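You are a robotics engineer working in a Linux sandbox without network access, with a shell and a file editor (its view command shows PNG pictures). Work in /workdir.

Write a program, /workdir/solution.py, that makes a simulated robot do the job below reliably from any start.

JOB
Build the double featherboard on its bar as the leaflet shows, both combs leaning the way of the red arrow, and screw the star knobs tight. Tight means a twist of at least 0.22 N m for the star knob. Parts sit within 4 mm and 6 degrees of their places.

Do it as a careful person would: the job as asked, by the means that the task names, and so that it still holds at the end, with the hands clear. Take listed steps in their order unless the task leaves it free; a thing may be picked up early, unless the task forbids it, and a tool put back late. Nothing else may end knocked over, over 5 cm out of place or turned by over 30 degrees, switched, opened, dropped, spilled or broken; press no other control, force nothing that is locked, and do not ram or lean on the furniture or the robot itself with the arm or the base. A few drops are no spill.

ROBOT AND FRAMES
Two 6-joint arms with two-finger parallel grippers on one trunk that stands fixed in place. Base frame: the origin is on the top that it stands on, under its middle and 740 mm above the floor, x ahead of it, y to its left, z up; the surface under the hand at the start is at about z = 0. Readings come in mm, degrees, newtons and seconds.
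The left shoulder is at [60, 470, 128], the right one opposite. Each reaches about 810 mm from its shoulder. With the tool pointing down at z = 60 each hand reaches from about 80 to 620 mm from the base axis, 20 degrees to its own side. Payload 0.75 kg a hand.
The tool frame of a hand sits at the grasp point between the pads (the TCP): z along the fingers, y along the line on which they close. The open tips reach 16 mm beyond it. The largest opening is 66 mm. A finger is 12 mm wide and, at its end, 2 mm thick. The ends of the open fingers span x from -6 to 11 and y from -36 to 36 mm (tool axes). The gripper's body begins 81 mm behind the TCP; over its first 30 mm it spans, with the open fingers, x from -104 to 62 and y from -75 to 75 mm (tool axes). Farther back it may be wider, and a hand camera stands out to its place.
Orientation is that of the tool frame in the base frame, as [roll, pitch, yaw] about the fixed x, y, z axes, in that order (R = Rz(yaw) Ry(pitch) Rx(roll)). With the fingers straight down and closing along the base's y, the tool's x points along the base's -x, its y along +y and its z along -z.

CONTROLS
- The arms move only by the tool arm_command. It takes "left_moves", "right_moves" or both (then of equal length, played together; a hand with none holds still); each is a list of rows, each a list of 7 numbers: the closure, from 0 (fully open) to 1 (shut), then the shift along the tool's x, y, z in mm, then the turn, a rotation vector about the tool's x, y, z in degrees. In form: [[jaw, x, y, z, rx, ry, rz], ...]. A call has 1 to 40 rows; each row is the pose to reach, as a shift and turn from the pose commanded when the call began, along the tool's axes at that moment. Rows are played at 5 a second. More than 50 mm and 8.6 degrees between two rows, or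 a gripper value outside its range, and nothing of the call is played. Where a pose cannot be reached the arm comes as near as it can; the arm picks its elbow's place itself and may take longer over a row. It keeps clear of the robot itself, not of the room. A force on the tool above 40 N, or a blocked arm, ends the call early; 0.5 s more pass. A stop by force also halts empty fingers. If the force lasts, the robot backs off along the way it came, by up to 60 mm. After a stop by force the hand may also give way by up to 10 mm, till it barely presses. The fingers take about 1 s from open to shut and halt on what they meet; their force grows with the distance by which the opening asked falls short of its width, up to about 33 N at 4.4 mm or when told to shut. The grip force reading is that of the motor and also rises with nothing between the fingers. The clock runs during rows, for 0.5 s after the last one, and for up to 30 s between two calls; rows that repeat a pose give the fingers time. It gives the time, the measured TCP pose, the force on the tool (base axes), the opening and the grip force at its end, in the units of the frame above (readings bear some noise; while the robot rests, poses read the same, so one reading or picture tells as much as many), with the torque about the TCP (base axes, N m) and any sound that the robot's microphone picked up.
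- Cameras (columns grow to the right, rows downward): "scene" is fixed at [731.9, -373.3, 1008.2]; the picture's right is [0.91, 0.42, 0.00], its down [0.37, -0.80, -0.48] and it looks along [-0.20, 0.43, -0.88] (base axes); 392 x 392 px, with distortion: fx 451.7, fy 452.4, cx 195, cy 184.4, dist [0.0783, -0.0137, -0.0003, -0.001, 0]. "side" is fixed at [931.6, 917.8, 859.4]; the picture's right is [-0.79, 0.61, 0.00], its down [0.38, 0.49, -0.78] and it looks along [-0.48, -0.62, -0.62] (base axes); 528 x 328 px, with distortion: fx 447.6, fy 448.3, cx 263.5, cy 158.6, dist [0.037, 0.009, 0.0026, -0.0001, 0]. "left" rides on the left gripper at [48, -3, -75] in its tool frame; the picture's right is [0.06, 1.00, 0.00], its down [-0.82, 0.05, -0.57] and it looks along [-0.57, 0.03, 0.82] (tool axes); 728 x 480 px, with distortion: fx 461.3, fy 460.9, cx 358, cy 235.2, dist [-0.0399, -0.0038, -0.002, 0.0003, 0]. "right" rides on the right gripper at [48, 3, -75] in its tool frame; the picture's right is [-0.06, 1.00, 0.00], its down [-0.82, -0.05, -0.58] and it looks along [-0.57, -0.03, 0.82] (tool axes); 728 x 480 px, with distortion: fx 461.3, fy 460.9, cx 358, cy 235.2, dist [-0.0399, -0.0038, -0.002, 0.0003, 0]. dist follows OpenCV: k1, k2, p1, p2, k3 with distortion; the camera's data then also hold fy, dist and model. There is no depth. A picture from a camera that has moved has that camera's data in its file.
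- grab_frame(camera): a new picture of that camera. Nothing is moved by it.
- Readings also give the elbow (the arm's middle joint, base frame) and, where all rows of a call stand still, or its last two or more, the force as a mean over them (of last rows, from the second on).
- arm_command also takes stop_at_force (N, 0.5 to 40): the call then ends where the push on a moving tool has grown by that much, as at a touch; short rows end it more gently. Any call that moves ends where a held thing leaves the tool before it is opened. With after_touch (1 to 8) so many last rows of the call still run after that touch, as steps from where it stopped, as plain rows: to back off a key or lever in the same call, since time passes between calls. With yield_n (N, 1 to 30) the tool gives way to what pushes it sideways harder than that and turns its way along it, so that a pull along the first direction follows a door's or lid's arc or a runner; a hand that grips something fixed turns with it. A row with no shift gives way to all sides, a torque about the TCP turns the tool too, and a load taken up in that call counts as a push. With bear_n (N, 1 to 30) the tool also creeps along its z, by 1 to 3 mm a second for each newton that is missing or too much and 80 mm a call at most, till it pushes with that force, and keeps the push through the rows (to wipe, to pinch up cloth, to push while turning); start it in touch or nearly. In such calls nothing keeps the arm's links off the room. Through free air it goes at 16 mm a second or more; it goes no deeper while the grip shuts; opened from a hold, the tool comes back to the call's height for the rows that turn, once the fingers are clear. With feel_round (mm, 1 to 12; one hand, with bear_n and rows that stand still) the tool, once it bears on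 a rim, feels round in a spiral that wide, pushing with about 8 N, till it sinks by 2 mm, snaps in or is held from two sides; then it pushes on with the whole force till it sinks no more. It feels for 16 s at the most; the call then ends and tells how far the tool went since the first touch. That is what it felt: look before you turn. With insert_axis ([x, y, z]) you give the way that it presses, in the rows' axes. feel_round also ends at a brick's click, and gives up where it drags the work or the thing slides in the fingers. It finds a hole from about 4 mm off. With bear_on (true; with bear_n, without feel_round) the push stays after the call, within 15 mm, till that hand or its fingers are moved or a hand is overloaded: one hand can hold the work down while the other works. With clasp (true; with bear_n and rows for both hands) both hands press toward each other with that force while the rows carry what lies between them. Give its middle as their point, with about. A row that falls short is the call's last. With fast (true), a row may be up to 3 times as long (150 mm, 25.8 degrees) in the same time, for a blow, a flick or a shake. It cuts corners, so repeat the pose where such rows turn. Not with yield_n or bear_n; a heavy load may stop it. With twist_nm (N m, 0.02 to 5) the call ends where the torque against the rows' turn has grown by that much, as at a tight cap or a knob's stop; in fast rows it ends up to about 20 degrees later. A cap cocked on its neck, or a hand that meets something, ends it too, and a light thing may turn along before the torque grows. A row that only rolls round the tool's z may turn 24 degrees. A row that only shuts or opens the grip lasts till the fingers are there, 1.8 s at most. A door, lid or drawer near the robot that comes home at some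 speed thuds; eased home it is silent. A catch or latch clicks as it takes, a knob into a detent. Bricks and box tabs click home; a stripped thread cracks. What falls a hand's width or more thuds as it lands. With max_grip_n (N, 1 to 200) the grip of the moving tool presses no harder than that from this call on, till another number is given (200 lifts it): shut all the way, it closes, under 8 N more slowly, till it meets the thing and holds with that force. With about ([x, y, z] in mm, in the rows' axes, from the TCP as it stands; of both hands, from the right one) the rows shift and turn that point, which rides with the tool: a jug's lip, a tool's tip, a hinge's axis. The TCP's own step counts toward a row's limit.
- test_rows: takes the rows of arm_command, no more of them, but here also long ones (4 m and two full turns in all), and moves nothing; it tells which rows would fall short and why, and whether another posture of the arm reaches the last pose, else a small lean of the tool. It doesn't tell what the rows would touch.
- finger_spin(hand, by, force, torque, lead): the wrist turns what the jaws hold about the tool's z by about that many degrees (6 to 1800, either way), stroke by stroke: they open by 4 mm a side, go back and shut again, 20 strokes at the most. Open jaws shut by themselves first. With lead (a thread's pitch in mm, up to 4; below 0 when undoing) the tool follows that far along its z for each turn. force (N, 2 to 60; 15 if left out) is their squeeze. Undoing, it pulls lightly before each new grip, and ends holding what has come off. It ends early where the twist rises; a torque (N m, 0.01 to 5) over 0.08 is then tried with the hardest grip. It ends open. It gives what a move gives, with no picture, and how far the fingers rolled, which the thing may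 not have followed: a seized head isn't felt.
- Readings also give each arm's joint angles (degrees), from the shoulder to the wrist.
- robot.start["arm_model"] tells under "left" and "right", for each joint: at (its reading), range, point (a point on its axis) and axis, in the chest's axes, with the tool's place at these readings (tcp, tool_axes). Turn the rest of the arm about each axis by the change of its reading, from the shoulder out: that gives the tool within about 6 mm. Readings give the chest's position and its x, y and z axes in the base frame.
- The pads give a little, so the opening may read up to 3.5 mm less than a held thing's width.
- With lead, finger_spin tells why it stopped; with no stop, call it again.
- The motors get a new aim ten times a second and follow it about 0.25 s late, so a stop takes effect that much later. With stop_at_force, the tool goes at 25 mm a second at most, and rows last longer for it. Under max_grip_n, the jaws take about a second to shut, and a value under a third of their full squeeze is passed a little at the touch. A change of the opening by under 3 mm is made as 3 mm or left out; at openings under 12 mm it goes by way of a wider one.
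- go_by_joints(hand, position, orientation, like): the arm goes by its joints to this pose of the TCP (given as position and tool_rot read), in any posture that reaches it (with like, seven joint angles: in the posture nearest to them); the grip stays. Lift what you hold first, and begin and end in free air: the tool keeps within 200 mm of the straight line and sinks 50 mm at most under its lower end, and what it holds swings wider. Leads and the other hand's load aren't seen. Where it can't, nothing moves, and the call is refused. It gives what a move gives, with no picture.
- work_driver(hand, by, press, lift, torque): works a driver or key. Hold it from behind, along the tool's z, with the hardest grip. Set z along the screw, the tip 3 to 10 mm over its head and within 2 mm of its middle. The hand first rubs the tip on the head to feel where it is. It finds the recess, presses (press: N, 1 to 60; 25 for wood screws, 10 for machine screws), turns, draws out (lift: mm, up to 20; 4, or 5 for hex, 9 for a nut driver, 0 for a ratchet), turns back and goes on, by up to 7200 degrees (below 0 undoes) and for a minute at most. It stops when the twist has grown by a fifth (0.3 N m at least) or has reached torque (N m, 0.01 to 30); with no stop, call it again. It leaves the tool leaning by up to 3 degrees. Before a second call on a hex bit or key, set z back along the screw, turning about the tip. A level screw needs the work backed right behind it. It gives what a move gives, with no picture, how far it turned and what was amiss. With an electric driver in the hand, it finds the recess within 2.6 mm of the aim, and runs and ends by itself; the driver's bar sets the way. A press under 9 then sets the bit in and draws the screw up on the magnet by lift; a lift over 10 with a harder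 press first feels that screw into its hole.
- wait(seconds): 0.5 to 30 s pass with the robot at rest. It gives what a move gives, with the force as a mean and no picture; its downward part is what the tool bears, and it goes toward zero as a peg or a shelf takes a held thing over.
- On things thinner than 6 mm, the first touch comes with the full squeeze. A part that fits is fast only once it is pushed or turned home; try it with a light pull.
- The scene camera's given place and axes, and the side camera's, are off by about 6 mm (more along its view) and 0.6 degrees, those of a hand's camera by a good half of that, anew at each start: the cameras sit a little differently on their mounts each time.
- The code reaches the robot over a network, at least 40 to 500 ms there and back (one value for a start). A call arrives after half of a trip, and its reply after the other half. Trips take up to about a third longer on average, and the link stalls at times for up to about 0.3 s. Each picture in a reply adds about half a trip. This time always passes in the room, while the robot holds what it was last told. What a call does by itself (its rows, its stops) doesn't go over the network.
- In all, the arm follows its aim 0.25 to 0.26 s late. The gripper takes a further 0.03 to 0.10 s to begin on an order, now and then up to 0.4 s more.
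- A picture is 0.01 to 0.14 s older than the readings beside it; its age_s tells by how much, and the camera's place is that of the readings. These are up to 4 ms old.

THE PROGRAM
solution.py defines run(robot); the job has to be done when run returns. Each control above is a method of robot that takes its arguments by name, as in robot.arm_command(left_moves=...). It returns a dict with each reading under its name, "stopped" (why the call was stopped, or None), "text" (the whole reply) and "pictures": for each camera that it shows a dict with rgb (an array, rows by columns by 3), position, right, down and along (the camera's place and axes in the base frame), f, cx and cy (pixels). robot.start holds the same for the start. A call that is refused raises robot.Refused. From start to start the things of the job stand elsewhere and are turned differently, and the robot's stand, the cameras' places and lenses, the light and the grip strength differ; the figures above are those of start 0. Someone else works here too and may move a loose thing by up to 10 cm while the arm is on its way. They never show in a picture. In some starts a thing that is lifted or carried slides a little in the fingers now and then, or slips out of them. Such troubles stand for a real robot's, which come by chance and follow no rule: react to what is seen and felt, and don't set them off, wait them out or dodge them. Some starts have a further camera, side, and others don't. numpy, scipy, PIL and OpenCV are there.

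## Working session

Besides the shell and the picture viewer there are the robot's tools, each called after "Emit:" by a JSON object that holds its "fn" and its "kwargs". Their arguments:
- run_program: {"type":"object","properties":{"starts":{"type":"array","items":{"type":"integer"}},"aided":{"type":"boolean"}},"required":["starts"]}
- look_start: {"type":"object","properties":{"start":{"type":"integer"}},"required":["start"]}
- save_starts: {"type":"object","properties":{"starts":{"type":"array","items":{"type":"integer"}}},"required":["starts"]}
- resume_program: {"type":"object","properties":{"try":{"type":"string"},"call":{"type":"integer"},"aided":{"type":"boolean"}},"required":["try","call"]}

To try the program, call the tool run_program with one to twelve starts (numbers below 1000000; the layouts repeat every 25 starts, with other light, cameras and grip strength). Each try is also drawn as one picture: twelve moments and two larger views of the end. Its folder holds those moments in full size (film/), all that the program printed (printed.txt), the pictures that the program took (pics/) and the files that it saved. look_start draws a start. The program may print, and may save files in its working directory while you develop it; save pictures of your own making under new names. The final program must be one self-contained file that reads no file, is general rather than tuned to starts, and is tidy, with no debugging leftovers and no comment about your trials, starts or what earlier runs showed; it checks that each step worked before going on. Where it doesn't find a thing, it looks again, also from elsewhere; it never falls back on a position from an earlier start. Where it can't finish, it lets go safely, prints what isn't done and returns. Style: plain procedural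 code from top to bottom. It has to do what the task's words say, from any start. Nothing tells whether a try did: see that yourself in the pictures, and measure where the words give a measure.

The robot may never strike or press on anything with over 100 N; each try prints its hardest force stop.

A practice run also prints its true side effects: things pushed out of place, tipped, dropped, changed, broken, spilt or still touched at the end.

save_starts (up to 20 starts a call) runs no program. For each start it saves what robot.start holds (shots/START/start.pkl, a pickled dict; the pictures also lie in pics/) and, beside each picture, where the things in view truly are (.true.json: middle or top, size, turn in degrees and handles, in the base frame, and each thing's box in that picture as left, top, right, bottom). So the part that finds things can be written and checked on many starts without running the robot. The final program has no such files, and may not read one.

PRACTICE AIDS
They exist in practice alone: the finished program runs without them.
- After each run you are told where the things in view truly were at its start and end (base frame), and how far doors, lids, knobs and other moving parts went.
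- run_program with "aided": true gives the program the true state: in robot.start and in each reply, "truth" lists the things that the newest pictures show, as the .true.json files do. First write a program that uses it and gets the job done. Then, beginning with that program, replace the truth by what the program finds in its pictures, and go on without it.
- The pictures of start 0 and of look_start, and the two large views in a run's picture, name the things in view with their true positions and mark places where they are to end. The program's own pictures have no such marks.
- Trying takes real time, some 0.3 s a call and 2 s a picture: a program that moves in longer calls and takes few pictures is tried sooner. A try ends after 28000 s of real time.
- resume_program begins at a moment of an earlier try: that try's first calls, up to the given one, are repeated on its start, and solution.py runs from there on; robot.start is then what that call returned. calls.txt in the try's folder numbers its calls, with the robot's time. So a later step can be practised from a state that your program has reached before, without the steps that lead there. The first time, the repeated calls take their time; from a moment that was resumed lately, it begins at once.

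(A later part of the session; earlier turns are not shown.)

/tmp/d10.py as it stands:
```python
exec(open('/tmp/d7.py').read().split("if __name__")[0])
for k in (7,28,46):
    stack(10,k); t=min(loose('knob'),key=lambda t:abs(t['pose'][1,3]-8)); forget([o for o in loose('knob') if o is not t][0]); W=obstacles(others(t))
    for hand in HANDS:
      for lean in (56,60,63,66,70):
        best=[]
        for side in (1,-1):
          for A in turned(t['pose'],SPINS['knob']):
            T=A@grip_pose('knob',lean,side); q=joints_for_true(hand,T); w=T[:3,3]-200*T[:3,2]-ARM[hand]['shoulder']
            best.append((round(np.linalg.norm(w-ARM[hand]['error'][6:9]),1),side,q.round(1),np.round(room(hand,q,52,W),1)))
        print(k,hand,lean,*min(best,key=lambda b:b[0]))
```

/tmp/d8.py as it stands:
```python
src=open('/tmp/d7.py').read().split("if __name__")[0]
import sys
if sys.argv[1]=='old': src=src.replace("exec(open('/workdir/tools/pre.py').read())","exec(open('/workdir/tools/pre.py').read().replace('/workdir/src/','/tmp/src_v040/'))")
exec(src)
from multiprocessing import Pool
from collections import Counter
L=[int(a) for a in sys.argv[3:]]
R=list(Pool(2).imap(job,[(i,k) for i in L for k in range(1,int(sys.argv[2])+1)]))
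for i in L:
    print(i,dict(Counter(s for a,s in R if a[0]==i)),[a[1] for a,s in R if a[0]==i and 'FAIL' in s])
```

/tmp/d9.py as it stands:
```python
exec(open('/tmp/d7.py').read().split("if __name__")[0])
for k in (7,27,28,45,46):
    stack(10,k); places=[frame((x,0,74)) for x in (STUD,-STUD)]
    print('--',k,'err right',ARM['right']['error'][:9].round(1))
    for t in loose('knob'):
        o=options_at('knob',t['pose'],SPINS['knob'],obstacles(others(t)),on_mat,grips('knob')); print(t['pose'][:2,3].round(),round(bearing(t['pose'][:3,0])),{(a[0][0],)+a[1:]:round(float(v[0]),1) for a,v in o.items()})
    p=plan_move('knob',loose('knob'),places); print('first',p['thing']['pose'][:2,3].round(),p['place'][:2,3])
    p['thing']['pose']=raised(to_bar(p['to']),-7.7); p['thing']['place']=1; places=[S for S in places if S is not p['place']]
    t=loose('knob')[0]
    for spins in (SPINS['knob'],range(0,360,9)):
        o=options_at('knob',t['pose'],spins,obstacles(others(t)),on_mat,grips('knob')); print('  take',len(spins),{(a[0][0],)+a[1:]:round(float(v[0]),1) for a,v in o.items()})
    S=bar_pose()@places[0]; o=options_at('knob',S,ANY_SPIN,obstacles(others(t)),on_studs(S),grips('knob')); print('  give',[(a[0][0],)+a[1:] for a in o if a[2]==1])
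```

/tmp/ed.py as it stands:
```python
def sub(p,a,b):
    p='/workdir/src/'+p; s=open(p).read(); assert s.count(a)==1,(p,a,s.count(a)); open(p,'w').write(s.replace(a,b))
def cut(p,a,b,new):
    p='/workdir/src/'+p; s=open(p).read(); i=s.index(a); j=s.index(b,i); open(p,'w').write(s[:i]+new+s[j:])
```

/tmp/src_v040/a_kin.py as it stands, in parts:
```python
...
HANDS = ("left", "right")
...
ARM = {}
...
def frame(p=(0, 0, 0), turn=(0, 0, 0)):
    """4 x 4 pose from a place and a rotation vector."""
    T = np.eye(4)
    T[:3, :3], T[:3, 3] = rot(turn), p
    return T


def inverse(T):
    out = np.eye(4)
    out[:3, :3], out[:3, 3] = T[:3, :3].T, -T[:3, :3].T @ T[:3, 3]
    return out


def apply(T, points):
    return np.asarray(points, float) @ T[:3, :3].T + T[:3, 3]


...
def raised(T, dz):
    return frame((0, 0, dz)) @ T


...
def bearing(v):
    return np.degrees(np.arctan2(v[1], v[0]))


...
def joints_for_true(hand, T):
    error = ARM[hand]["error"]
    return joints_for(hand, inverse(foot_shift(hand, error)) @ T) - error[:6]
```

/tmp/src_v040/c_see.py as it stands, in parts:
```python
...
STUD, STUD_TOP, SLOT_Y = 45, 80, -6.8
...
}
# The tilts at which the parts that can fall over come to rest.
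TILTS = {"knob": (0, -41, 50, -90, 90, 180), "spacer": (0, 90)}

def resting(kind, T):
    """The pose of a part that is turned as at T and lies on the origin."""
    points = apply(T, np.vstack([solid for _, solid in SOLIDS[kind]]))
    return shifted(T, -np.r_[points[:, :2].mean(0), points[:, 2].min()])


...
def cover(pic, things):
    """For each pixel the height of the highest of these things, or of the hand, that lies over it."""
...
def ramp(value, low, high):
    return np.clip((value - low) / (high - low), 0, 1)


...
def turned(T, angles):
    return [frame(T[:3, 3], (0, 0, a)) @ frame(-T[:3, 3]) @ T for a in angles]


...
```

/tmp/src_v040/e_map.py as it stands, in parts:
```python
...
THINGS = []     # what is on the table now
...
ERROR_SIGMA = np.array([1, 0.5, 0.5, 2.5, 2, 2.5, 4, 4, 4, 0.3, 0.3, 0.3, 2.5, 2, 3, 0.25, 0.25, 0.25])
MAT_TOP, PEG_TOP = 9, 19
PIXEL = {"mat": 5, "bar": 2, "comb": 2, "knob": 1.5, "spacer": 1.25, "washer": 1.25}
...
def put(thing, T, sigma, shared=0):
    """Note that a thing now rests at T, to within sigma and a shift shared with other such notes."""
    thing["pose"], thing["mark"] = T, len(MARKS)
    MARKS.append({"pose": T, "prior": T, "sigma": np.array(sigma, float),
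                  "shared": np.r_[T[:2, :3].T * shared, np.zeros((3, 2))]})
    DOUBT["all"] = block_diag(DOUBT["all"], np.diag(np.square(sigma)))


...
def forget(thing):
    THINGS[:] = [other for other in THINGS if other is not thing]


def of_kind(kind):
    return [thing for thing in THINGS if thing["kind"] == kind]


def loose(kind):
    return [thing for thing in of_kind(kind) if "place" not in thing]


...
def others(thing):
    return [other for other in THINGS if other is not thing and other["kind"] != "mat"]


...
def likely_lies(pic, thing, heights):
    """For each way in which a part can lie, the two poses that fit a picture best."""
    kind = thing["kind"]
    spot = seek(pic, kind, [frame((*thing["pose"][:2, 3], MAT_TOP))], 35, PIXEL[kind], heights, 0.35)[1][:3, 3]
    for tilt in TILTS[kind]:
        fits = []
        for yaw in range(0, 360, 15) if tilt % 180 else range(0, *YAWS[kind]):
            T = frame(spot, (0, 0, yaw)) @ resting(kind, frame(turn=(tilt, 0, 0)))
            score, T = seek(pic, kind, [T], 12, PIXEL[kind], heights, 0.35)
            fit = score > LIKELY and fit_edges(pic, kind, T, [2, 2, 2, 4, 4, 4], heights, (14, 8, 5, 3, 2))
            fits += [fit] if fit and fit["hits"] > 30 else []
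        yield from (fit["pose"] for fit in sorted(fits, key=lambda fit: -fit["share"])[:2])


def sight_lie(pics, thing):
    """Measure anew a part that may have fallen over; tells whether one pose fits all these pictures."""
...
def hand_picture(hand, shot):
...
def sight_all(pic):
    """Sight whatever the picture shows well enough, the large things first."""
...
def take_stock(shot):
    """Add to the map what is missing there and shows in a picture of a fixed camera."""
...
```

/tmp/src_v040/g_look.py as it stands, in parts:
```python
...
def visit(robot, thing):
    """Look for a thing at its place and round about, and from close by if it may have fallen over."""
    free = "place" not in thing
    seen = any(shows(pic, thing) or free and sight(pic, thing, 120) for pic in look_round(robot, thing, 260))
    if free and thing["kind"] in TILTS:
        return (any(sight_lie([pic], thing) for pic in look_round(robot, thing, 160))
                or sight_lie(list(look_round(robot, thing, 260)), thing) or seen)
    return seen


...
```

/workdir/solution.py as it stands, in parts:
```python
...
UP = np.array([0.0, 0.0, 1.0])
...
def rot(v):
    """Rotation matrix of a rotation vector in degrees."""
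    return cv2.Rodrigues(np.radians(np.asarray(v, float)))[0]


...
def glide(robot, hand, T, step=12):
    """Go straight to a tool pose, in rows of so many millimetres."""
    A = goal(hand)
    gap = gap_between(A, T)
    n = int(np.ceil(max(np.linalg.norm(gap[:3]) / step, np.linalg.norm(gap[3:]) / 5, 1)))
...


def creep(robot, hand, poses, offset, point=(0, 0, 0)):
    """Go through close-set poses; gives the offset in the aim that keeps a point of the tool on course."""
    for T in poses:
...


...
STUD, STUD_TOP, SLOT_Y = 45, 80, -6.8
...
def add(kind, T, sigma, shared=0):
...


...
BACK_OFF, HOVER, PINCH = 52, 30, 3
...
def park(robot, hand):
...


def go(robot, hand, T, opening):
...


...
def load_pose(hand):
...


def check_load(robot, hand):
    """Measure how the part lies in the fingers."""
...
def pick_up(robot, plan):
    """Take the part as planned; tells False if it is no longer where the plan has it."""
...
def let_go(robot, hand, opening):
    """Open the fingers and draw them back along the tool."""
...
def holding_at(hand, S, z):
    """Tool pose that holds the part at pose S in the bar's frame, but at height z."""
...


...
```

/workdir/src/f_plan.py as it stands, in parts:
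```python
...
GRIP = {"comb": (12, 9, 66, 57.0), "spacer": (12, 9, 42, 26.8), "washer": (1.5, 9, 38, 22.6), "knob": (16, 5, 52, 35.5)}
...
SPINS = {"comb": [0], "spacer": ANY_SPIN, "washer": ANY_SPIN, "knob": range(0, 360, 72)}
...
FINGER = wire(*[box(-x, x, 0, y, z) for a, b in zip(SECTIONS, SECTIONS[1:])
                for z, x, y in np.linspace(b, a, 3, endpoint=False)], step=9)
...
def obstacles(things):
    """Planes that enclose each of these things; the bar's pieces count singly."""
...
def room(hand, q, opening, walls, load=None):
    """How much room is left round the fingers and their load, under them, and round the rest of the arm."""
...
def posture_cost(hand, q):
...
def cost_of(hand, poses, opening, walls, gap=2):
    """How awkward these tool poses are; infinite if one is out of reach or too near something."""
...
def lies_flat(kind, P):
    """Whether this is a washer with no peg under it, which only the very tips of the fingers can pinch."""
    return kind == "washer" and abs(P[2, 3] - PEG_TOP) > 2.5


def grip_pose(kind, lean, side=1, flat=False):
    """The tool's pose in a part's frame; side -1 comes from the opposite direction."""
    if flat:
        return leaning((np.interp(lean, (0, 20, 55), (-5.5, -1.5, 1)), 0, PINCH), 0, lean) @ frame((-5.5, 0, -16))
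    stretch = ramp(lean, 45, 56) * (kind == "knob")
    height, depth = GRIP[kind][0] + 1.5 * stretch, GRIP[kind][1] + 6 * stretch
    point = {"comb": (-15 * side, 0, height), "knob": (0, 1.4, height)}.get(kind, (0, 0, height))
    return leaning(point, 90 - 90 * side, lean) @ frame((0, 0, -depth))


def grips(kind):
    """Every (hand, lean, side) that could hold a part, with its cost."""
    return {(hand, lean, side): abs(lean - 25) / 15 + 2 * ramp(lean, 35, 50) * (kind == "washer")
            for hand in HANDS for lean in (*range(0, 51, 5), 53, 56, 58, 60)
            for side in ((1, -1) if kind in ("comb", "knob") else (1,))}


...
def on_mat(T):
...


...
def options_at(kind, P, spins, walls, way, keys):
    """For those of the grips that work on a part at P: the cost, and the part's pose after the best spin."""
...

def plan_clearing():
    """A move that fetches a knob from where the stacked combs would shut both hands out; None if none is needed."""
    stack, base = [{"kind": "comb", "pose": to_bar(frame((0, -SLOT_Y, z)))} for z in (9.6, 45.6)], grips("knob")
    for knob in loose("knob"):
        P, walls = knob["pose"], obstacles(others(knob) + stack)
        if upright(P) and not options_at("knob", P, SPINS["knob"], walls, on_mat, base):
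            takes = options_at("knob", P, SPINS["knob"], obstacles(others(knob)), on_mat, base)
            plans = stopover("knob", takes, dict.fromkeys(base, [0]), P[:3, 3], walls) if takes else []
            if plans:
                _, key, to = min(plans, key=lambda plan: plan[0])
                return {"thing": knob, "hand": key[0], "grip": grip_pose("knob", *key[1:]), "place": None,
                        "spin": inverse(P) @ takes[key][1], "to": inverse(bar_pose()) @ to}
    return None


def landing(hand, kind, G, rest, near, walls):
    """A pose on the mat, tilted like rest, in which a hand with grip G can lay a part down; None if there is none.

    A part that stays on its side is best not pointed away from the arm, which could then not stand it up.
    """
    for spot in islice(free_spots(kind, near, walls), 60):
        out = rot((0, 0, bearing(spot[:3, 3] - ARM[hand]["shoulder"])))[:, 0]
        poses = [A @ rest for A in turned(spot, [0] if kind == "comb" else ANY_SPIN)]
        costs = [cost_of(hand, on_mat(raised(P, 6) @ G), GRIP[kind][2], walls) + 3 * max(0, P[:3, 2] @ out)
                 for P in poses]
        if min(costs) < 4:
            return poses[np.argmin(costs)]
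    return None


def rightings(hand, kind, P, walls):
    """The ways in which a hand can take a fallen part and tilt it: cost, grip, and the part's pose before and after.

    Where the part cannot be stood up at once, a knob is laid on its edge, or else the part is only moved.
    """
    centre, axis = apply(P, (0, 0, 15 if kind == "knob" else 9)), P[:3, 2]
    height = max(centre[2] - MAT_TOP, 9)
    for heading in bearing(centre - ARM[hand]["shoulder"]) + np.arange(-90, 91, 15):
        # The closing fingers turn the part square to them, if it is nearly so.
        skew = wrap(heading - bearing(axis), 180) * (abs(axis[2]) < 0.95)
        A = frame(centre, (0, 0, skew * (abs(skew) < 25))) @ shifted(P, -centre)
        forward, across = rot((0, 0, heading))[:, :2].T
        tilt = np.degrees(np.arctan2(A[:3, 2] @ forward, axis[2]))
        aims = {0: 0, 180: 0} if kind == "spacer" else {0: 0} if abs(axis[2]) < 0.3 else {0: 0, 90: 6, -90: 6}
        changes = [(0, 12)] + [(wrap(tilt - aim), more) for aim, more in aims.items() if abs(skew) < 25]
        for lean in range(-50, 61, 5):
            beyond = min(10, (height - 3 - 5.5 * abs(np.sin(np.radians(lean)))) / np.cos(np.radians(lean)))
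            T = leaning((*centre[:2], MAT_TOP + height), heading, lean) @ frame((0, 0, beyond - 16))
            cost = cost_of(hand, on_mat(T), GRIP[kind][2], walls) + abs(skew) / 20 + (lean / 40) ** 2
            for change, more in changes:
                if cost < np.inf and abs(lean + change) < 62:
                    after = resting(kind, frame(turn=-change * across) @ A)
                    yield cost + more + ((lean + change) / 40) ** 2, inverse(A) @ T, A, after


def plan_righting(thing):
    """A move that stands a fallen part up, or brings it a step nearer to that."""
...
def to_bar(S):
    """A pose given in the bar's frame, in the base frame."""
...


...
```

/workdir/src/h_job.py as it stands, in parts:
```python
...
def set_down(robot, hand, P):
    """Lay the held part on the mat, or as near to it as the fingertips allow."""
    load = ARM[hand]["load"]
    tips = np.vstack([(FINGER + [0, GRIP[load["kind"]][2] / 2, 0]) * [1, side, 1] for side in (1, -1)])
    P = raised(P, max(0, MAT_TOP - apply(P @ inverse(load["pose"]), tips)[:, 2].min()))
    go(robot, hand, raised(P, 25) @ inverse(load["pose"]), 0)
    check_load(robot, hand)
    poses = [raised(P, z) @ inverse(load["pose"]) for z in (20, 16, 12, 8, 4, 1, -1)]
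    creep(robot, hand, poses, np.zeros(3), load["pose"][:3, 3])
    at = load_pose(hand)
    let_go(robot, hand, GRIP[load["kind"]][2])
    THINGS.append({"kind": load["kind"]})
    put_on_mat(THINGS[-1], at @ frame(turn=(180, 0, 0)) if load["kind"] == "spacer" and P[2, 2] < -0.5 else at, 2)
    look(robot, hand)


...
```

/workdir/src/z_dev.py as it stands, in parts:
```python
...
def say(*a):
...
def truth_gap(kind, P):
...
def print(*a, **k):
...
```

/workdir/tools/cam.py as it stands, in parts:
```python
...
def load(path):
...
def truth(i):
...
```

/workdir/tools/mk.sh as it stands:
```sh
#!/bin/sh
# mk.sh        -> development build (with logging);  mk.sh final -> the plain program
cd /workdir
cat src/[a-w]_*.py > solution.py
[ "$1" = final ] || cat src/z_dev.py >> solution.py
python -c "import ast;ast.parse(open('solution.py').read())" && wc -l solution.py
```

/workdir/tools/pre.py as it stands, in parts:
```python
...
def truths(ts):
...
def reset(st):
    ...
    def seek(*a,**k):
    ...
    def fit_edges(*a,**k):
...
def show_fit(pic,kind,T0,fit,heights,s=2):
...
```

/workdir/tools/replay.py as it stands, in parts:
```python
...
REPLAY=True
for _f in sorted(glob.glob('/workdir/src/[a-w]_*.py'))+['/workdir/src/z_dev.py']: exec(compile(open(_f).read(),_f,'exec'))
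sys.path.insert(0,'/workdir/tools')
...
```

```bash
cd /workdir && cat > /tmp/d13.py <<'E'
exec(open('/workdir/tools/pre.py').read())
from cam import truth
for k in range(1,60):
    st=pickle.load(open(f'shots/10/start.pkl','rb')); reset(st); rng=np.random.default_rng(k)
    for t in truths(truth(10)): THINGS.append(t)
    for h in HANDS: ARM[h]['error']=rng.normal(0,1,18)*ERROR_SIGMA*0.8
    stack=[{"kind": "comb", "pose": to_bar(frame((0, -SLOT_Y, z)))} for z in (9.6, 45.6)]
    t=min(loose('knob'),key=lambda t:abs(t['pose'][1,3]-8)); P=t['pose']
    if options_at('knob',P,SPINS['knob'],obstacles(others(t)+stack),on_mat,grips('knob')): continue
    W=obstacles(others(t)); print(k,list(options_at('knob',P,SPINS['knob'],W,on_mat,grips('knob'))))
    for lean in (53,56,60):
        for side in (1,-1):
            T=min([A@grip_pose('knob',lean,side) for A in turned(P,SPINS['knob'])],key=lambda T:posture_cost('left',joints_for_true('left',T)))
            q=joints_for_true('left',T)
            if posture_cost('left',q)<9:
                print('   ',lean,side,q.round(),[np.round(room('left',joints_for_true('left',A),52,W),1) for A in on_mat(T)], [(o['kind'],round(room('left',q,52,obstacles([o]))[2])) for o in others(t) if room('left',q,52,obstacles([o]))[2]<2])
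E
OMP_NUM_THREADS=1 timeout 300 python3 /tmp/d13.py | head -30
```

```text
1 []
    56 1 [-39.  66.  34.  13.  23. -13.] [array([ 24.2,  10.1, -21. ]), array([ 41.8,  24.1, -13.9]), array([26.9, 39.2,  2.4]), array([ 32.1,  35.1, -19.6])] [('leaflet', -21)]
    60 1 [-39.  64.  40.  19.  15. -19.] [array([ 24.3,  10.2, -19.6]), array([ 39.4,  22.7, -12.2]), array([25.2, 36.2, -1.4]), array([ 31.8,  35.2, -17.8])] [('leaflet', -20), ('bar', -1)]
2 []
    56 1 [-38.  66.  34.  16.  22. -15.] [array([ 24.2,  10.1, -20.1]), array([ 41.8,  24.1, -12.9]), array([26.9, 39.2,  2.9]), array([ 32.1,  35.1, -18.7])] [('leaflet', -20)]
    60 1 [-38.  64.  41.  22.  13. -21.] [array([ 24.3,  10.2, -18.6]), array([ 39.4,  22.7, -11.2]), array([25.2, 36.2, -1.4]), array([ 31.8,  35.2, -16.7])] [('leaflet', -19), ('bar', -1)]
3 []
    56 1 [-39.  67.  31.   9.  27. -10.] [array([ 24.2,  10.1, -24.2]), array([ 41.8,  24.1, -17.3]), array([26.9, 39.2, -1.5]), array([ 32.1,  35.1, -23. ])] [('leaflet', -24)]
    60 1 [-39.  65.  39.  14.  18. -15.] [array([ 24.3,  10.2, -22.8]), array([ 39.4,  22.7, -16.4]), array([25.2, 36.2, -1.4]), array([ 31.8,  35.2, -21. ])] [('leaflet', -23), ('bar', -1)]
4 []
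    56 1 [-38.  65.  33.   9.  28. -12.] [array([ 24.2,  10.1, -21.3]), array([ 41.8,  24.1, -14.2]), array([26.9, 39.2,  0.4]), array([ 32.1,  35.1, -20. ])] [('leaflet', -21)]
    60 1 [-38.  63.  40.  14.  19. -18.] [array([ 24.3,  10.2, -19.9]), array([ 39.4,  22.7, -13.3]), array([25.2, 36.2, -1.4]), array([ 31.8,  35.2, -18. ])] [('leaflet', -20), ('bar', -1)]
5 []
    53 1 [-37.  69.  28.   6.  29.  -9.] [array([ 23. ,   8.7, -22.3]), array([ 40.1,  23.7, -15.5]), array([29. , 40. , -1.5]), array([ 30.2,  33.7, -21.3])] [('leaflet', -22)]
    56 1 [-37.  65.  36.   9.  21. -12.] [array([ 24.2,  10.1, -20.2]), array([ 41.8,  24.1, -14.3]), array([26.9, 39.2,  3.7]), array([ 32.1,  35.1, -19. ])] [('leaflet', -20)]
    60 1 [-37.  63.  42.  15.  13. -18.] [array([ 24.3,  10.2, -19.2]), array([ 39.4,  22.7, -12.8]), array([25.2, 36.2, -1.4]), array([ 31.8,  35.2, -17.2])] [('leaflet', -19), ('bar', -1)]
6 []
    53 1 [-39.  69.  27.   9.  31. -13.] [array([ 23. ,   8.7, -21. ]), array([ 40.1,  23.7, -13.2]), array([29. , 40. ,  0.5]), array([ 30.2,  33.7, -20.2])] [('leaflet', -21)]
    56 1 [-39.  65.  36.  12.  23. -16.] [array([ 24.2,  10.1, -18.5]), array([ 41.8,  24.1, -10.8]), array([26.9, 39.2,  4.3]), array([ 32.1,  35.1, -17. ])] [('leaflet', -19)]
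    60 1 [-39.  63.  42.  18.  14. -23.] [array([ 24.3,  10.2, -17.2]), array([39.4, 22.7, -9.3]), array([25.2, 36.2, -1.4]), array([ 31.8,  35.2, -15.2])] [('leaflet', -17), ('bar', -1)]
7 []
    56 1 [-39.  66.  34.  13.  26. -11.] [array([ 24.2,  10.1, -18.8]), array([ 41.8,  24.1, -11.6]), array([26.9, 39.2,  3. ]), array([ 32.1,  35.1, -17.4])] [('leaflet', -19)]
    60 1 [-39.  64.  40.  19.  17. -17.] [array([ 24.3,  10.2, -17.3]), array([ 39.4,  22.7, -10.6]), array([25.2, 36.2, -1.4]), array([ 31.8,  35.2, -15.4])] [('leaflet', -17), ('bar', -1)]
8 []
    56 1 [-37.  67.  33.  11.  29. -12.] [array([ 24.2,  10.1, -21.2]), array([ 41.8,  24.1, -14.2]), array([26.9, 39.2,  2.4]), array([ 32.1,  35.1, -19.8])] [('leaflet', -21)]
    60 1 [-37.  65.  40.  16.  20. -18.] [array([ 24.3,  10.2, -19.7]), array([ 39.4,  22.7, -12.6]), array([25.2, 36.2, -1.4]), array([ 31.8,  35.2, -17.9])] [('leaflet', -20), ('bar', -1)]
9 []
    53 1 [-38.  68.  29.   7.  29.  -9.] [array([ 23. ,   8.7, -22.3]), array([ 40.1,  23.7, -14.6]), array([29. , 40. , -1.4]), array([ 30.2,  33.7, -21.4])] [('leaflet', -22)]
    56 1 [-38.  65.  37.  10.  22. -12.] [array([ 24.2,  10.1, -19.8]), array([ 41.8,  24.1, -12.6]), array([26.9, 39.2,  3. ]), array([ 32.1,  35.1, -18. ])] [('leaflet', -20)]
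    60 1 [-38.  63.  43.  16.  14. -19.] [array([ 24.3,  10.2, -18.2]), array([ 39.4,  22.7, -11.2]), array([25.2, 36.2, -1.4]), array([ 31.8,  35.2, -16.2])] [('leaflet', -18), ('bar', -1)]Traceback (most recent call last):
  File "/tmp/d13.py", line 16, in <module>
    print('   ',lean,side,q.round(),[np.round(room('left',joints_for_true('left',A),52,W),1) for A in on_mat(T)], [(o['kind'],round(room('left',q,52,obstacles([o]))[2])) for o in others(t) if room('left',q,52,obstacles([o]))[2]<2])
    ~~~~~^^^^^^^^^^^^^^^^^^^^^^^^^^^^^^^^^^^^^^^^^^^^^^^^^^^^^^^^^^^^^^^^^^^^^^^^^^^^^^^^^^^^^^^^^^^^^^^^^^^^^^^^^^^^^^^^^^^^^^^^^^^^^^^^^^^^^^^^^^^^^^^^^^^^^^^^^^^^^^^^^^^^^^^^^^^^^^^^^^^^^^^^^^^^^^^^^^^^^^^^^^^^^^^^^^^^^^^^^^^^^^
BrokenPipeError: [Errno 32] Broken pipe
```

```bash
cd /workdir && python3 - <<'E'
exec(open('/tmp/ed.py').read())
cut('f_plan.py','def plan_clearing():','def landing(','')
import shutil
shutil.copy('/tmp/src_v040/h_job.py','/workdir/src/h_job.py'); shutil.copy('/tmp/src_v040/z_dev.py','/workdir/src/z_dev.py')
sub('f_plan.py','''    stretch = ramp(lean, 45, 56) * (kind == "knob")
    height, depth = GRIP[kind][0] + 1.5 * stretch, GRIP[kind][1] + 6 * stretch
''','''    height, depth = GRIP[kind][:2]
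    if kind == "knob":
        # Far out, where the hand has to lie low, a knob is taken higher up and with the ends of the fingers.
        height, depth = height + 1.5 * ramp(lean, 45, 56) + ramp(lean, 60, 62), depth + 6 * ramp(lean, 45, 56)
''')
sub('f_plan.py','53, 56, 58, 60)','53, 56, 58, 60, 62)')
E
OMP_NUM_THREADS=1 timeout 400 python3 /tmp/d8.py new 60 10
```

```text
10 {'r50 r60 ': 24, 'r50 r58 ': 24, 'r50 r56 ': 1, 'r50 FAIL': 4, 'r50 l60 ': 3, 'r50 r62 ': 1, 'r45 r56 ': 2, 'r45 r58 ': 1} [7, 27, 28, 45]
```

Emit:
{"fn": "save_starts", "kwargs": {"starts": [213]}}

```text
shots/213: start.pkl, pics/000_scene.true.json, pics/000_right.true.json, pics/000_left.true.json, pics/000_side.true.json
```

```bash
cd /workdir && sed -i 's/for k in (7,28,46)/for k in (7,27,28,45)/; s/for hand in HANDS:/for hand in ["right"]:/; s/(56,60,63,66,70)/(60,62)/' /tmp/d10.py && OMP_NUM_THREADS=1 python3 /tmp/d10.py; sed -i 's/for k in (7,27,28,45,46)/for k in (7,28)/' /tmp/d9.py; OMP_NUM_THREADS=1 python3 /tmp/d9.py | cut -c1-330
```

```text
7 right 60 600.0 1 [39.2 71.  27.4  3.  22.3 -3.4] [36.1 10.2  2.8]
7 right 62 596.4 1 [39.1 69.4 31.8  3.9 17.6 -4.4] [35.5 11.3  0.2]
27 right 60 599.3 1 [37.3 69.9 27.6  6.4 21.9 -6.2] [37.9 10.2  2.8]
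27 right 62 595.7 1 [37.3 68.3 31.8  7.4 17.3 -7.2] [37.3 11.3  0.2]
28 right 60 597.8 1 [37.6 70.6 29.4  3.7 19.6 -7.3] [36.9 10.2  2.8]
28 right 62 594.2 1 [37.6 69.3 33.2  4.6 15.2 -8.3] [36.1 11.3  0.2]
45 right 60 599.9 1 [38.  70.9 27.6  5.2 20.3 -3.4] [37.4 10.2  2.8]
45 right 62 596.3 1 [38.  69.3 32.   6.2 15.5 -4.4] [36.8 11.3  0.2]
-- 7 err right [-1.5 -0.1 -0.5  0.5  0.3 -0.4 -8.1 -1.7 -0.2]
[670.   8.] 39 {}
[677. -60.] -34 {('r', 50, 1): 3.1, ('r', 53, 1): 3.0, ('r', 56, 1): 3.4, ('r', 58, 1): 4.5, ('r', 62, -1): 8.9}
first [677. -60.] [-45.   0.]
  take 5 {}
  take 40 {}
  give [('l', 10, 1), ('l', 15, 1), ('l', 20, 1), ('l', 25, 1), ('l', 30, 1), ('l', 35, 1), ('l', 40, 1), ('l', 45, 1), ('l', 50, 1), ('l', 53, 1), ('l', 56, 1), ('l', 58, 1), ('l', 60, 1), ('l', 62, 1), ('r', 45, 1), ('r', 50, 1), ('r', 53, 1), ('r', 56, 1), ('r', 58, 1), ('r', 60, 1), ('r', 62, 1)]
-- 28 err right [ 0.2 -0.9  0.4 -0.6  1.1  3.5 -5.3 -1.1  3.9]
[671.   7.] 39 {}
[677. -62.] -34 {('r', 50, 1): 3.0, ('r', 53, 1): 3.0, ('r', 56, 1): 3.5, ('r', 60, -1): 8.0, ('r', 62, -1): 7.5}
first [677. -62.] [-45.   0.]
  take 5 {}
  take 40 {}
  give [('l', 10, 1), ('l', 15, 1), ('l', 20, 1), ('l', 25, 1), ('l', 30, 1), ('l', 35, 1), ('l', 40, 1), ('l', 45, 1), ('l', 50, 1), ('l', 53, 1), ('l', 56, 1), ('l', 58, 1), ('l', 60, 1), ('l', 62, 1), ('r', 45, 1), ('r', 50, 1), ('r', 53, 1), ('r', 56, 1), ('r', 58, 1), ('r', 60, 1), ('r', 62, 1)]
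```

```bash
cd /workdir && cat > /tmp/d10.py <<'E'
exec(open('/tmp/d7.py').read().split("if __name__")[0])
for k in (7,27,28,45):
    stack(10,k); t=min(loose('knob'),key=lambda t:abs(t['pose'][1,3]-8)); forget([o for o in loose('knob') if o is not t][0]); W=obstacles(others(t)); hand='right'
    T=min([A@grip_pose('knob',62,1) for A in turned(t['pose'],SPINS['knob'])],key=lambda T:posture_cost(hand,joints_for_true(hand,T)))
    for A in on_mat(T):
        q=joints_for_true(hand,A); print(k,q.round(1),round(posture_cost(hand,q),1),np.round(room(hand,q,52,W),1),[(o['kind'],round(room(hand,q,52,obstacles([o]))[2],1)) for o in others(t) if room(hand,q,52,obstacles([o]))[2]<0])
E
OMP_NUM_THREADS=1 python3 /tmp/d10.py
```

```text
7 [39.1 69.4 31.8  3.9 17.6 -4.4] 3.6 [35.5 11.3  0.2] []
7 [39.1 59.9 48.7  7.3 10.2 -7.9] 1.9 [18.3 23.  -1. ] [('comb', np.float64(-1.0))]
7 [ 39.   52.5  60.8  14.2   5.6 -14.9] inf [ 0.6 35.7 -0.1] [('comb', np.float64(-0.1))]
7 [39.1 67.2 31.2  3.4 20.2 -3.8] 3.7 [35.5 36.3 16.4] []
27 [37.3 68.3 31.8  7.4 17.3 -7.2] 3.7 [37.3 11.3  0.2] []
27 [ 37.3  59.   48.4  10.8  10.2 -10.8] 2.0 [20.2 23.  -1. ] [('comb', np.float64(-1.0))]
27 [ 37.2  51.7  60.3  17.6   5.6 -17.6] inf [ 1.7 35.7 -0.1] [('comb', np.float64(-0.1))]
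27 [37.3 66.3 31.1  6.8 20.  -6.6] 3.8 [37.3 36.3 17.3] []
28 [37.6 69.3 33.2  4.6 15.2 -8.3] 3.1 [36.1 11.3  0.2] []
28 [ 37.6  60.2  49.1   7.8   8.3 -11.5] 2.0 [19.1 23.  -1. ] [('comb', np.float64(-1.0))]
28 [ 37.5  53.   61.   15.2   3.7 -19. ] inf [ 0.8 35.7 -0.1] [('comb', np.float64(-0.1))]
28 [37.6 67.  32.9  4.1 17.7 -7.7] 3.1 [36.2 36.3 16.8] []
45 [38.  69.3 32.   6.2 15.5 -4.4] 3.7 [36.8 11.3  0.2] []
45 [38.  59.8 48.8  9.6  8.2 -7.9] 2.0 [19.7 23.  -1. ] [('comb', np.float64(-1.0))]
45 [ 37.9  52.4  60.9  16.5   3.6 -14.9] inf [ 1.3 35.7 -0.1] [('comb', np.float64(-0.1))]
45 [38.  67.2 31.4  5.6 18.2 -3.8] 3.8 [36.8 36.3 17.1] []
```

```bash
cd /workdir && python3 - <<'E'
exec(open('/tmp/ed.py').read())
sub('f_plan.py','''        height, depth = height + 1.5 * ramp(lean, 45, 56) + ramp(lean, 60, 62), depth + 6 * ramp(lean, 45, 56)
''','''        height, depth = height + 1.5 * ramp(lean, 45, 56), depth + 6 * ramp(lean, 45, 56)
''')
sub('f_plan.py','53, 56, 58, 60, 62)','53, 56, 58, 60, 61)')
E
sed -i "s/ARM\[h\]\['error'\]=rng.normal(0,1,18)\*ERROR_SIGMA\*0.8/ARM[h]['error']=rng.normal(0,1,18)*np.array([.66,.17,.25,2,1.5,2.3,2.8,1.9,.8,.16,.18,.06,2.7,2,3.5,.2,.17,.12])/" /tmp/d7.py
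OMP_NUM_THREADS=1 timeout 280 python3 /tmp/d8.py new 200 10; OMP_NUM_THREADS=1 timeout 280 python3 /tmp/d8.py old 200 10
```

```text
10 {'r50 r61 ': 16, 'r50 r58 ': 96, 'r50 r60 ': 66, 'r50 FAIL': 7, 'r50 l58 ': 1, 'r50 l60 ': 4, 'r45 r58 ': 4, 'r45 r56 ': 3, 'r50 l61 ': 1, 'r50 l60>l25 ': 1, 'r50 r56 ': 1} [7, 27, 28, 45, 65, 103, 178]
10 {'r50 r60 ': 74, 'r50 r58 ': 98, 'r50 FAIL': 13, 'r50 l58 ': 1, 'r50 l60>l25 ': 2, 'r50 l60 ': 4, 'r45 r58 ': 6, 'r50 r56 ': 1, 'r45 r56 ': 1} [7, 27, 28, 45, 65, 66, 68, 84, 103, 150, 178, 186, 189]
```

```bash
cd /workdir && cat > /tmp/w1.py <<'E'
exec(open('/workdir/tools/pre.py').read())
import json
D='/workdir/runs/040_start213/pics/'
def shot(n):
    s=json.load(open(D+n+'.json')); s['rgb']=cv2.imread(D+n+'.png')[:,:,::-1].copy(); return s
st=pickle.load(open('shots/213/start.pkl','rb')); reset(st)
take_stock(shot('003_scene'))
names=sorted([f.split('/')[-1][:-4] for f in glob.glob(D+'*.png')],key=lambda n:int(n.split('_')[0]))
for n in names:
    if 3<int(n.split('_')[0])<=101: sight_all(hand_picture(n.split('_')[1],shot(n)))
for t in THINGS: print(t['kind'],t['pose'][:3,3],'view' in t)
w=max(of_kind('washer'),key=lambda t:t['pose'][1,3])
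forget(max(of_kind('spacer'),key=lambda t:t['pose'][1,3])); forget(max(of_kind('comb'),key=lambda t:t['pose'][1,3]))
pics=[hand_picture('left',shot(n+'_left')) for n in ('423','426','430','433','439','442','445')]
E
cat > /tmp/w2.py <<'E'
exec(open('/tmp/w1.py').read())
ims=[]
for pic in pics:
    H=cover(pic,others(w)); out=[]
    for tilt in (0,15,25,35):
        for yaw in range(0,360,30) if tilt else [0]:
            T=frame((*w['pose'][:2,3],15 if tilt else 19),(0,0,yaw))@resting('washer',frame(turn=(tilt,0,0)))
            score,T=seek(pic,'washer',[T],12,1.25,H,0.35)
            f=fit_edges(pic,'washer',T,[2,2,2,4,4,4],H,(14,8,5,3,2))
            if f: out.append((round(f['share'],2),round(score,2),tilt,f['pose'][:3,3].round(1),round(np.degrees(np.arccos(f['pose'][2,2]))),round(bearing(f['pose'][:3,2])),T,f))
    out.sort(key=lambda o:-o[0]); print(round(np.linalg.norm(pic['eye'][:3,3]-w['pose'][:3,3])),*[str(o[:6]).replace('np.float64','').replace('array','') for o in out[:3]],'flat',[o[0] for o in out if o[2]==0])
    im=show_fit(pic,'washer',out[0][6],out[0][7],H,3); ims.append(cv2.resize(im,(200,200)))
cv2.imwrite('/workdir/view/w.png',np.hstack(ims))
E
OMP_NUM_THREADS=1 python3 /tmp/w2.py
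```

```text
mat [494.96  94.35   9.  ] False
leaflet [164.96 106.85   0.  ] False
bar [451.29  93.09   8.93] True
comb [376.17 369.86   9.1 ] True
comb [ 394.71 -169.65    9.11] True
spacer [512.34 -92.25   8.99] True
spacer [531.68 313.09   8.93] True
washer [525.3  354.05  19.08] True
washer [ 527.54 -167.43   19.13] True
knob [577.36  -7.8    8.86] True
knob [586.99  55.37   8.86] True
145 ((0.97), 0.63, 25, ([527.6, 351. ,  21.6]), 33, -56) ((0.95), 0.74, 35, ([527.2, 351.1,  22. ]), 33, -56) ((0.87), 0.58, 35, ([527.5, 351. ,  21.6]), 33, -56) flat [np.float64(0.68)]
260 ((0.96), 0.8, 35, ([526.1, 351.4,  22.7]), 26, -62) ((0.96), 0.76, 35, ([525.9, 351.4,  23. ]), 26, -60) ((0.95), 0.73, 25, ([526.6, 351.3,  21.5]), 25, -62) flat [np.float64(0.58)]
301 ((0.95), 0.73, 35, ([527.4, 350.9,  21. ]), 33, -55) ((0.9), 0.69, 25, ([527.2, 351.5,  20. ]), 27, -68) ((0.9), 0.7, 35, ([526.2, 351.2,  21.4]), 28, -68) flat [np.float64(0.85)]
300 ((0.93), 0.77, 35, ([526. , 352.9,  22.4]), 25, -59) ((0.92), 0.62, 25, ([527.1, 351.9,  20.4]), 25, -60) ((0.92), 0.7, 25, ([526.9, 352. ,  20.7]), 25, -59) flat [np.float64(0.89)]
256 ((0.94), 0.73, 25, ([526.5, 351.3,  21.1]), 25, -61) ((0.94), 0.79, 35, ([525.9, 351.4,  22.6]), 26, -61) ((0.93), 0.71, 25, ([526.8, 351.2,  20.6]), 26, -63) flat [np.float64(0.59)]
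298 ((0.97), 0.6, 35, ([527.3, 350.7,  21.3]), 33, -55) ((0.95), 0.69, 35, ([527.5, 350.8,  21.1]), 33, -56) ((0.84), 0.69, 25, ([528. , 351.1,  20.3]), 31, -56) flat [np.float64(0.74)]
296 ((0.91), 0.79, 35, ([525.9, 352.5,  22.4]), 25, -59) ((0.9), 0.62, 25, ([527.2, 351.3,  20. ]), 25, -61) ((0.9), 0.71, 25, ([526.7, 351.7,  21. ]), 25, -59) flat [np.float64(0.87)]
```

View /workdir/view/w.png

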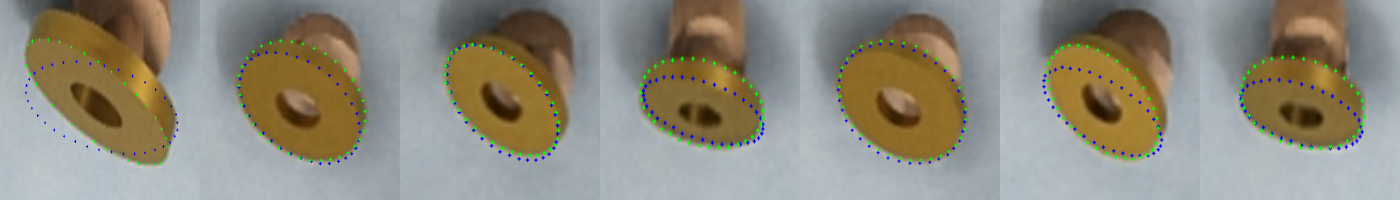

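```bash
cd /workdir && grep -n "TILTS\|lies_flat" src/[a-w]_*.py && python3 - <<'E'
exec(open('/tmp/ed.py').read())
sub('c_see.py','''# The tilts at which the parts that can fall over come to rest.
TILTS = {"knob": (0, -41, 50, -90, 90, 180), "spacer": (0, 90)}''','''# The tilts at which the parts that can fall over come to rest; a washer can catch aslant on the pin of its peg.
TILTS = {"knob": (0, -41, 50, -90, 90, 180), "spacer": (0, 90), "washer": (30,)}''')
sub('e_map.py','''    kind = thing["kind"]
    spot = seek(pic, kind, [frame((*thing["pose"][:2, 3], MAT_TOP))], 35, PIXEL[kind], heights, 0.35)[1][:3, 3]
''','''    kind = thing["kind"]
    lowest = PEG_TOP - 4 if kind == "washer" else MAT_TOP
    spot = seek(pic, kind, [frame((*thing["pose"][:2, 3], lowest))], 35, PIXEL[kind], heights, 0.35)[1][:3, 3]
''')
sub('g_look.py','''    if free and thing["kind"] in TILTS:
''','''    if free and thing["kind"] in TILTS and not (seen and thing["kind"] == "washer"):
''')
sub('f_plan.py','''kind == "washer" and abs(P[2, 3] - PEG_TOP) > 2.5''','''kind == "washer" and P[2, 3] < PEG_TOP - 2.5''')
sub('f_plan.py','''apply(P, (0, 0, 15 if kind == "knob" else 9)), P[:3, 2]
''','''apply(P, (0, 0, {"knob": 15, "spacer": 9, "washer": 1.5}[kind])), P[:3, 2]
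    aims = {0: 0, 90: 6, -90: 6} if kind == "knob" and abs(axis[2]) > 0.3 else {0: 0}
    aims = {0: 0, 180: 0} if kind == "spacer" else aims
''')
sub('f_plan.py','''        aims = {0: 0, 180: 0} if kind == "spacer" else {0: 0} if abs(axis[2]) < 0.3 else {0: 0, 90: 6, -90: 6}
''','')
E
cat > /tmp/w3.py <<'E'
exec(open('/tmp/w1.py').read())
P0=w['pose']
for pic in pics:
    put(w,P0,[.5,.5,.3,.1,.1,3]); w.pop('view',None); t0=time.time(); r=sight_lie([pic],w); T=w['pose']
    print(r,T[:3,3],round(np.degrees(np.arccos(T[2,2]))),round(bearing(T[:3,2])),'%.1fs'%(time.time()-t0)); pic['view']['seen'].clear()
for t in of_kind('washer'):
  c=t['pose'][:3,3]
  for az in range(0,360,30):
    t['pose']=frame((*c[:2],21.5),(0,0,az))@frame(turn=(0,30,0))
    try:
        p=plan_righting(t); G=t['pose']@p['spin']@p['grip']; to=to_bar(p['to'])
        print(az,p['hand'],'lean',round(np.degrees(np.arccos(-G[2,2]))),'->',round(np.degrees(np.arccos(-(to@p['grip'])[2,2]))),'tilt after',round(np.degrees(np.arccos(min(1,to[2,2])))),to[:3,3].round(),end=' | ')
    except RuntimeError as e: print(az,e)
  print()
E
OMP_NUM_THREADS=1 python3 /tmp/w3.py | tail -9; cat /tmp/stress.py
```

```text
src/c_see.py:52:TILTS = {"knob": (0, -41, 50, -90, 90, 180), "spacer": (0, 90)}
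src/e_map.py:58:    return thing["kind"] in TILTS and not upright(thing["pose"])
src/e_map.py:186:    for tilt in TILTS[kind]:
src/f_plan.py:89:def lies_flat(kind, P):
src/f_plan.py:130:        G, out = grip_pose(kind, lean, side, way is on_mat and lies_flat(kind, P)), P[:3, 3] - ARM[hand]["shoulder"]
src/f_plan.py:192:    return {"thing": thing, "hand": key[0], "grip": grip_pose(kind, *key[1:], lies_flat(kind, thing["pose"])),
src/g_look.py:82:    if free and thing["kind"] in TILTS:
src/h_job.py:77:    if lies_flat(kind, P):
src/h_job.py:86:    if kind == "washer" and not lies_flat(kind, P):
Still running in the background as job /tmp/bash_jobs.1000/d2f653bc1fea (pid 12097).
```

```bash
cd /workdir; ps aux --sort=-%cpu | head -8 | cut -c1-200; free -m; cat /tmp/bash_jobs.1000/d2f653bc1fea/stderr | tail
```

```text
USER       PID %CPU %MEM    VSZ   RSS TTY      STAT START   TIME COMMAND
root         1  0.7  0.3  66572 14292 ?        S<Ll Dec25   4:15 /process_api --firecracker-init --addr 0.0.0.0:2024 --max-ws-buffer-size 32768 --block-local-connections --log-vsock-port 5002 --contro
root      1206  0.4  0.0      0     0 ?        I    Dec25   2:26 [kdamond.0]
root        15  0.0  0.0      0     0 ?        I    Dec25   0:11 [rcu_preempt]
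root       442  0.0  0.0   5552  1100 ?        Sl   Dec25   0:08 line_io_tools/binary_backend --uid 1000 --gid 1000 --startup-timeout 60 --env {"AWS_CA_BUNDLE": "/etc/ssl/certs/ca-certificates.crt", "
root     11278  0.0  0.0      0     0 ?        I    Dec25   0:00 [kworker/1:1-cgroup_free]
               total        used        free      shared  buff/cache   available
Mem:            3984         539        3448          13         242        3445
Swap:              0           0           0
```

```bash
cd /workdir; kill -- -$(cat /tmp/bash_jobs.1000/d2f653bc1fea/pid); python3 - <<'E'
exec(open('/tmp/ed.py').read())
sub('f_plan.py','''def landing(hand, kind, G, rest, near, walls):''','''def within_reach(kind, P, G):
    """A part's pose P on the mat, raised as far as the fingertips of grip G would otherwise stick into the mat."""
    tips = np.vstack([(FINGER + [0, GRIP[kind][2] / 2, 0]) * [1, side, 1] for side in (1, -1)])
    return raised(P, max(0, MAT_TOP - apply(P @ G, tips)[:, 2].min()))


def landing(hand, kind, G, rest, near, walls):''')
sub('f_plan.py','''        costs = [cost_of(hand, on_mat(raised(P, 6) @ G), GRIP[kind][2], walls) + 3 * max(0, P[:3, 2] @ out)
                 for P in poses]
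''','''        costs = [cost_of(hand, on_mat(raised(within_reach(kind, P, G), 6) @ G), GRIP[kind][2], walls)
                 + 3 * max(0, P[:3, 2] @ out) for P in poses]
''')
sub('h_job.py','''    tips = np.vstack([(FINGER + [0, GRIP[load["kind"]][2] / 2, 0]) * [1, side, 1] for side in (1, -1)])
    P = raised(P, max(0, MAT_TOP - apply(P @ inverse(load["pose"]), tips)[:, 2].min()))
''','''    P = within_reach(load["kind"], P, inverse(load["pose"]))
''')
E
sed -i 's/within_reach/clear_of_mat/g' src/f_plan.py src/h_job.py
OMP_NUM_THREADS=1 timeout 300 python3 -u /tmp/w3.py | tail -9; cat /tmp/stress.py
```

```text
knob [586.99  55.37   8.86] True
True [527.77 350.94  21.81] 33 -56 0.3s
True [526.41 351.35  22.23] 26 -62 0.3s
True [526.43 351.26  21.24] 27 -67 0.3s
True [526.48 352.34  21.85] 25 -59 0.3s
True [526.21 351.31  22.17] 26 -61 0.3s
True [527.6  350.78  20.81] 33 -56 0.3s
True [526.28 352.08  22.26] 25 -59 0.3s
0 left lean 10 -> 20 tilt after 0 [455. 354.   9.] | 30 left lean 10 -> 20 tilt after 0 [455. 354.   9.] | 60 left lean 5 -> 25 tilt after 0 [455. 354.   9.] | 90 left lean 5 -> 25 tilt after 0 [455. 354.   9.] | 120 left lean 5 -> 25 tilt after 0 [455. 354.   9.] | 150 left lean 15 -> 15 tilt after 0 [455. 354.   9.] | 180 left lean 5 -> 25 tilt after 0 [455. 354.   9.] | 210 left lean 5 -> 25 tilt after 0 [455. 354.   9.] | 
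def do_step(robot, *a):
    rng = np.random.default_rng(int(abs(of_kind("bar")[0]["pose"][1, 3]) * 10))
    for kind in ("knob", "spacer", "knob", "knob"):
        try:
            for _ in range(3):
                find(robot, kind)
                things = [t for t in loose(kind) if upright(t["pose"])]
                thing = things[rng.integers(len(things))]
                takes = options_at(kind, thing["pose"], SPINS[kind], obstacles(others(thing)), on_mat, grips(kind))
                key = min(takes, key=lambda k: takes[k][0] + grips(kind)[k])
                hand = key[0]
                if pick_up(robot, {"hand": hand, "thing": thing, "spin": inverse(thing["pose"]) @ takes[key][1], "grip": grip_pose(kind, *key[1:])}): break
            walls = obstacles(others(None))
            near = load_pose(hand)[:3, 3]
            for _ in range(300):
                spot = list(islice(free_spots(kind, near, walls), 8))[rng.integers(8)][:3, 3]
                T = leaning(spot + [0, 0, rng.uniform(35, 60)], bearing(spot - ARM[hand]["shoulder"]) + rng.uniform(-60, 60), rng.uniform(-30, 65), rng.uniform(-80, 80))
                tilt = np.degrees(np.arccos((T @ ARM[hand]["load"]["pose"])[2, 2]))
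                if tilt > 50 and cost_of(hand, [T, backed(T)], 60, walls, 8) < 4: break
            go(robot, hand, backed(T), 0); glide(robot, hand, T)
            say("DROP", kind, spot, tilt)
            let_go(robot, hand, 60)
        except RuntimeError as e:
            say("SETUP FAILED", e); recover(robot)
        ok = False
        for _ in range(7):
            try:
                recover(robot); find(robot, kind)
                if all(upright(t["pose"]) for t in loose(kind)): ok = True; break
                move_part(robot, kind, [], 0)
            except RuntimeError as e:
                print("Trouble:", e)
                for thing in loose(kind): thing.pop("view", None)
        for h in HANDS: park(robot, h)
        robot.grab_frame(camera="scene")
        say("RESULT", kind, ok, [truth_gap(kind, t["pose"]) for t in loose(kind)])
    raise RuntimeError("test over")/tmp/w3.py:12: RuntimeWarning: invalid value encountered in arccos
  print(az,p['hand'],'lean',round(np.degrees(np.arccos(-G[2,2]))),'->',round(np.degrees(np.arccos(-(to@p['grip'])[2,2]))),'tilt after',round(np.degrees(np.arccos(min(1,to[2,2])))),to[:3,3].round(),end=' | ')
Traceback (most recent call last):
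  File "/tmp/w3.py", line 12, in <module>
    print(az,p['hand'],'lean',round(np.degrees(np.arccos(-G[2,2]))),'->',round(np.degrees(np.arccos(-(to@p['grip'])[2,2]))),'tilt after',round(np.degrees(np.arccos(min(1,to[2,2])))),to[:3,3].round(),end=' | ')
                              ~~~~~^^^^^^^^^^^^^^^^^^^^^^^^^^^^^^^^
ValueError: cannot convert float NaN to integer
```

```bash
cd /workdir && cat > /tmp/percher.py <<'E'

# practice only: washers are left aslant on their pegs, and one part of each kind is laid down once
_do_step, _slide_on, ONCE = do_step, slide_on, set()
def slide_on(robot, hand, S):
    kind = ARM[hand]["load"]["kind"]
    if kind not in ONCE:
        ONCE.add(kind); go(robot, hand, holding_at(hand, S, STUD_TOP + HOVER), 0); check_load(robot, hand)
        raise RuntimeError("test: lay down a " + kind)
    return _slide_on(robot, hand, S)
def do_step(robot, kind, *a):
    if kind == "comb" and a[0] < 10: ONCE.clear()
    if kind == "washer":
        rng = np.random.default_rng(int(abs(ARM["left"]["error"][3]) * 1e4))
        for thing in loose(kind):
            P = thing["pose"]
            takes = options_at(kind, P, SPINS[kind], obstacles(others(thing)), on_mat, grips(kind))
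            key = min(takes, key=lambda k: takes[k][0] + grips(kind)[k]); hand = key[0]
            if not pick_up(robot, {"hand": hand, "thing": thing, "spin": inverse(P) @ takes[key][1], "grip": grip_pose(kind, *key[1:])}): continue
            P, peg, L = thing["pose"], THINGS[-1], ARM[hand]["load"]["pose"]
            for _ in range(200):
                az = rng.random() * 360; d = rot((0, 0, az))[:, 0]
                A = frame(P[:3, 3] + 3.2 * d + 3.3 * UP, 30 * np.cross(UP, d)) @ frame(turn=(0, 0, bearing(load_pose(hand)[:3, 0])))
                if cost_of(hand, on_mat(A @ inverse(L)), 34, obstacles(others(peg)), 0.5) < 6: break
            glide(robot, hand, raised(A, 20) @ inverse(L), 4)
            creep(robot, hand, [raised(A, z) @ inverse(L) for z in (16, 12, 9, 6, 4, 2, 1, 0, 0)], np.zeros(3), L[:3, 3])
            let_go(robot, hand, 36)
            forget(peg); add(kind, P, [0.5, 0.5, 0.3, 0.1, 0.1, 3])["view"] = None
            park(robot, hand); robot.grab_frame(camera="scene")
            say("PERCHED", round(az), truth_gap(kind, P))
    _do_step(robot, kind, *a)
E
sh tools/mk.sh && cat /tmp/percher.py >> solution.py && python3 -c "import ast;ast.parse(open('solution.py').read())"
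```

```text
1786 solution.py
```

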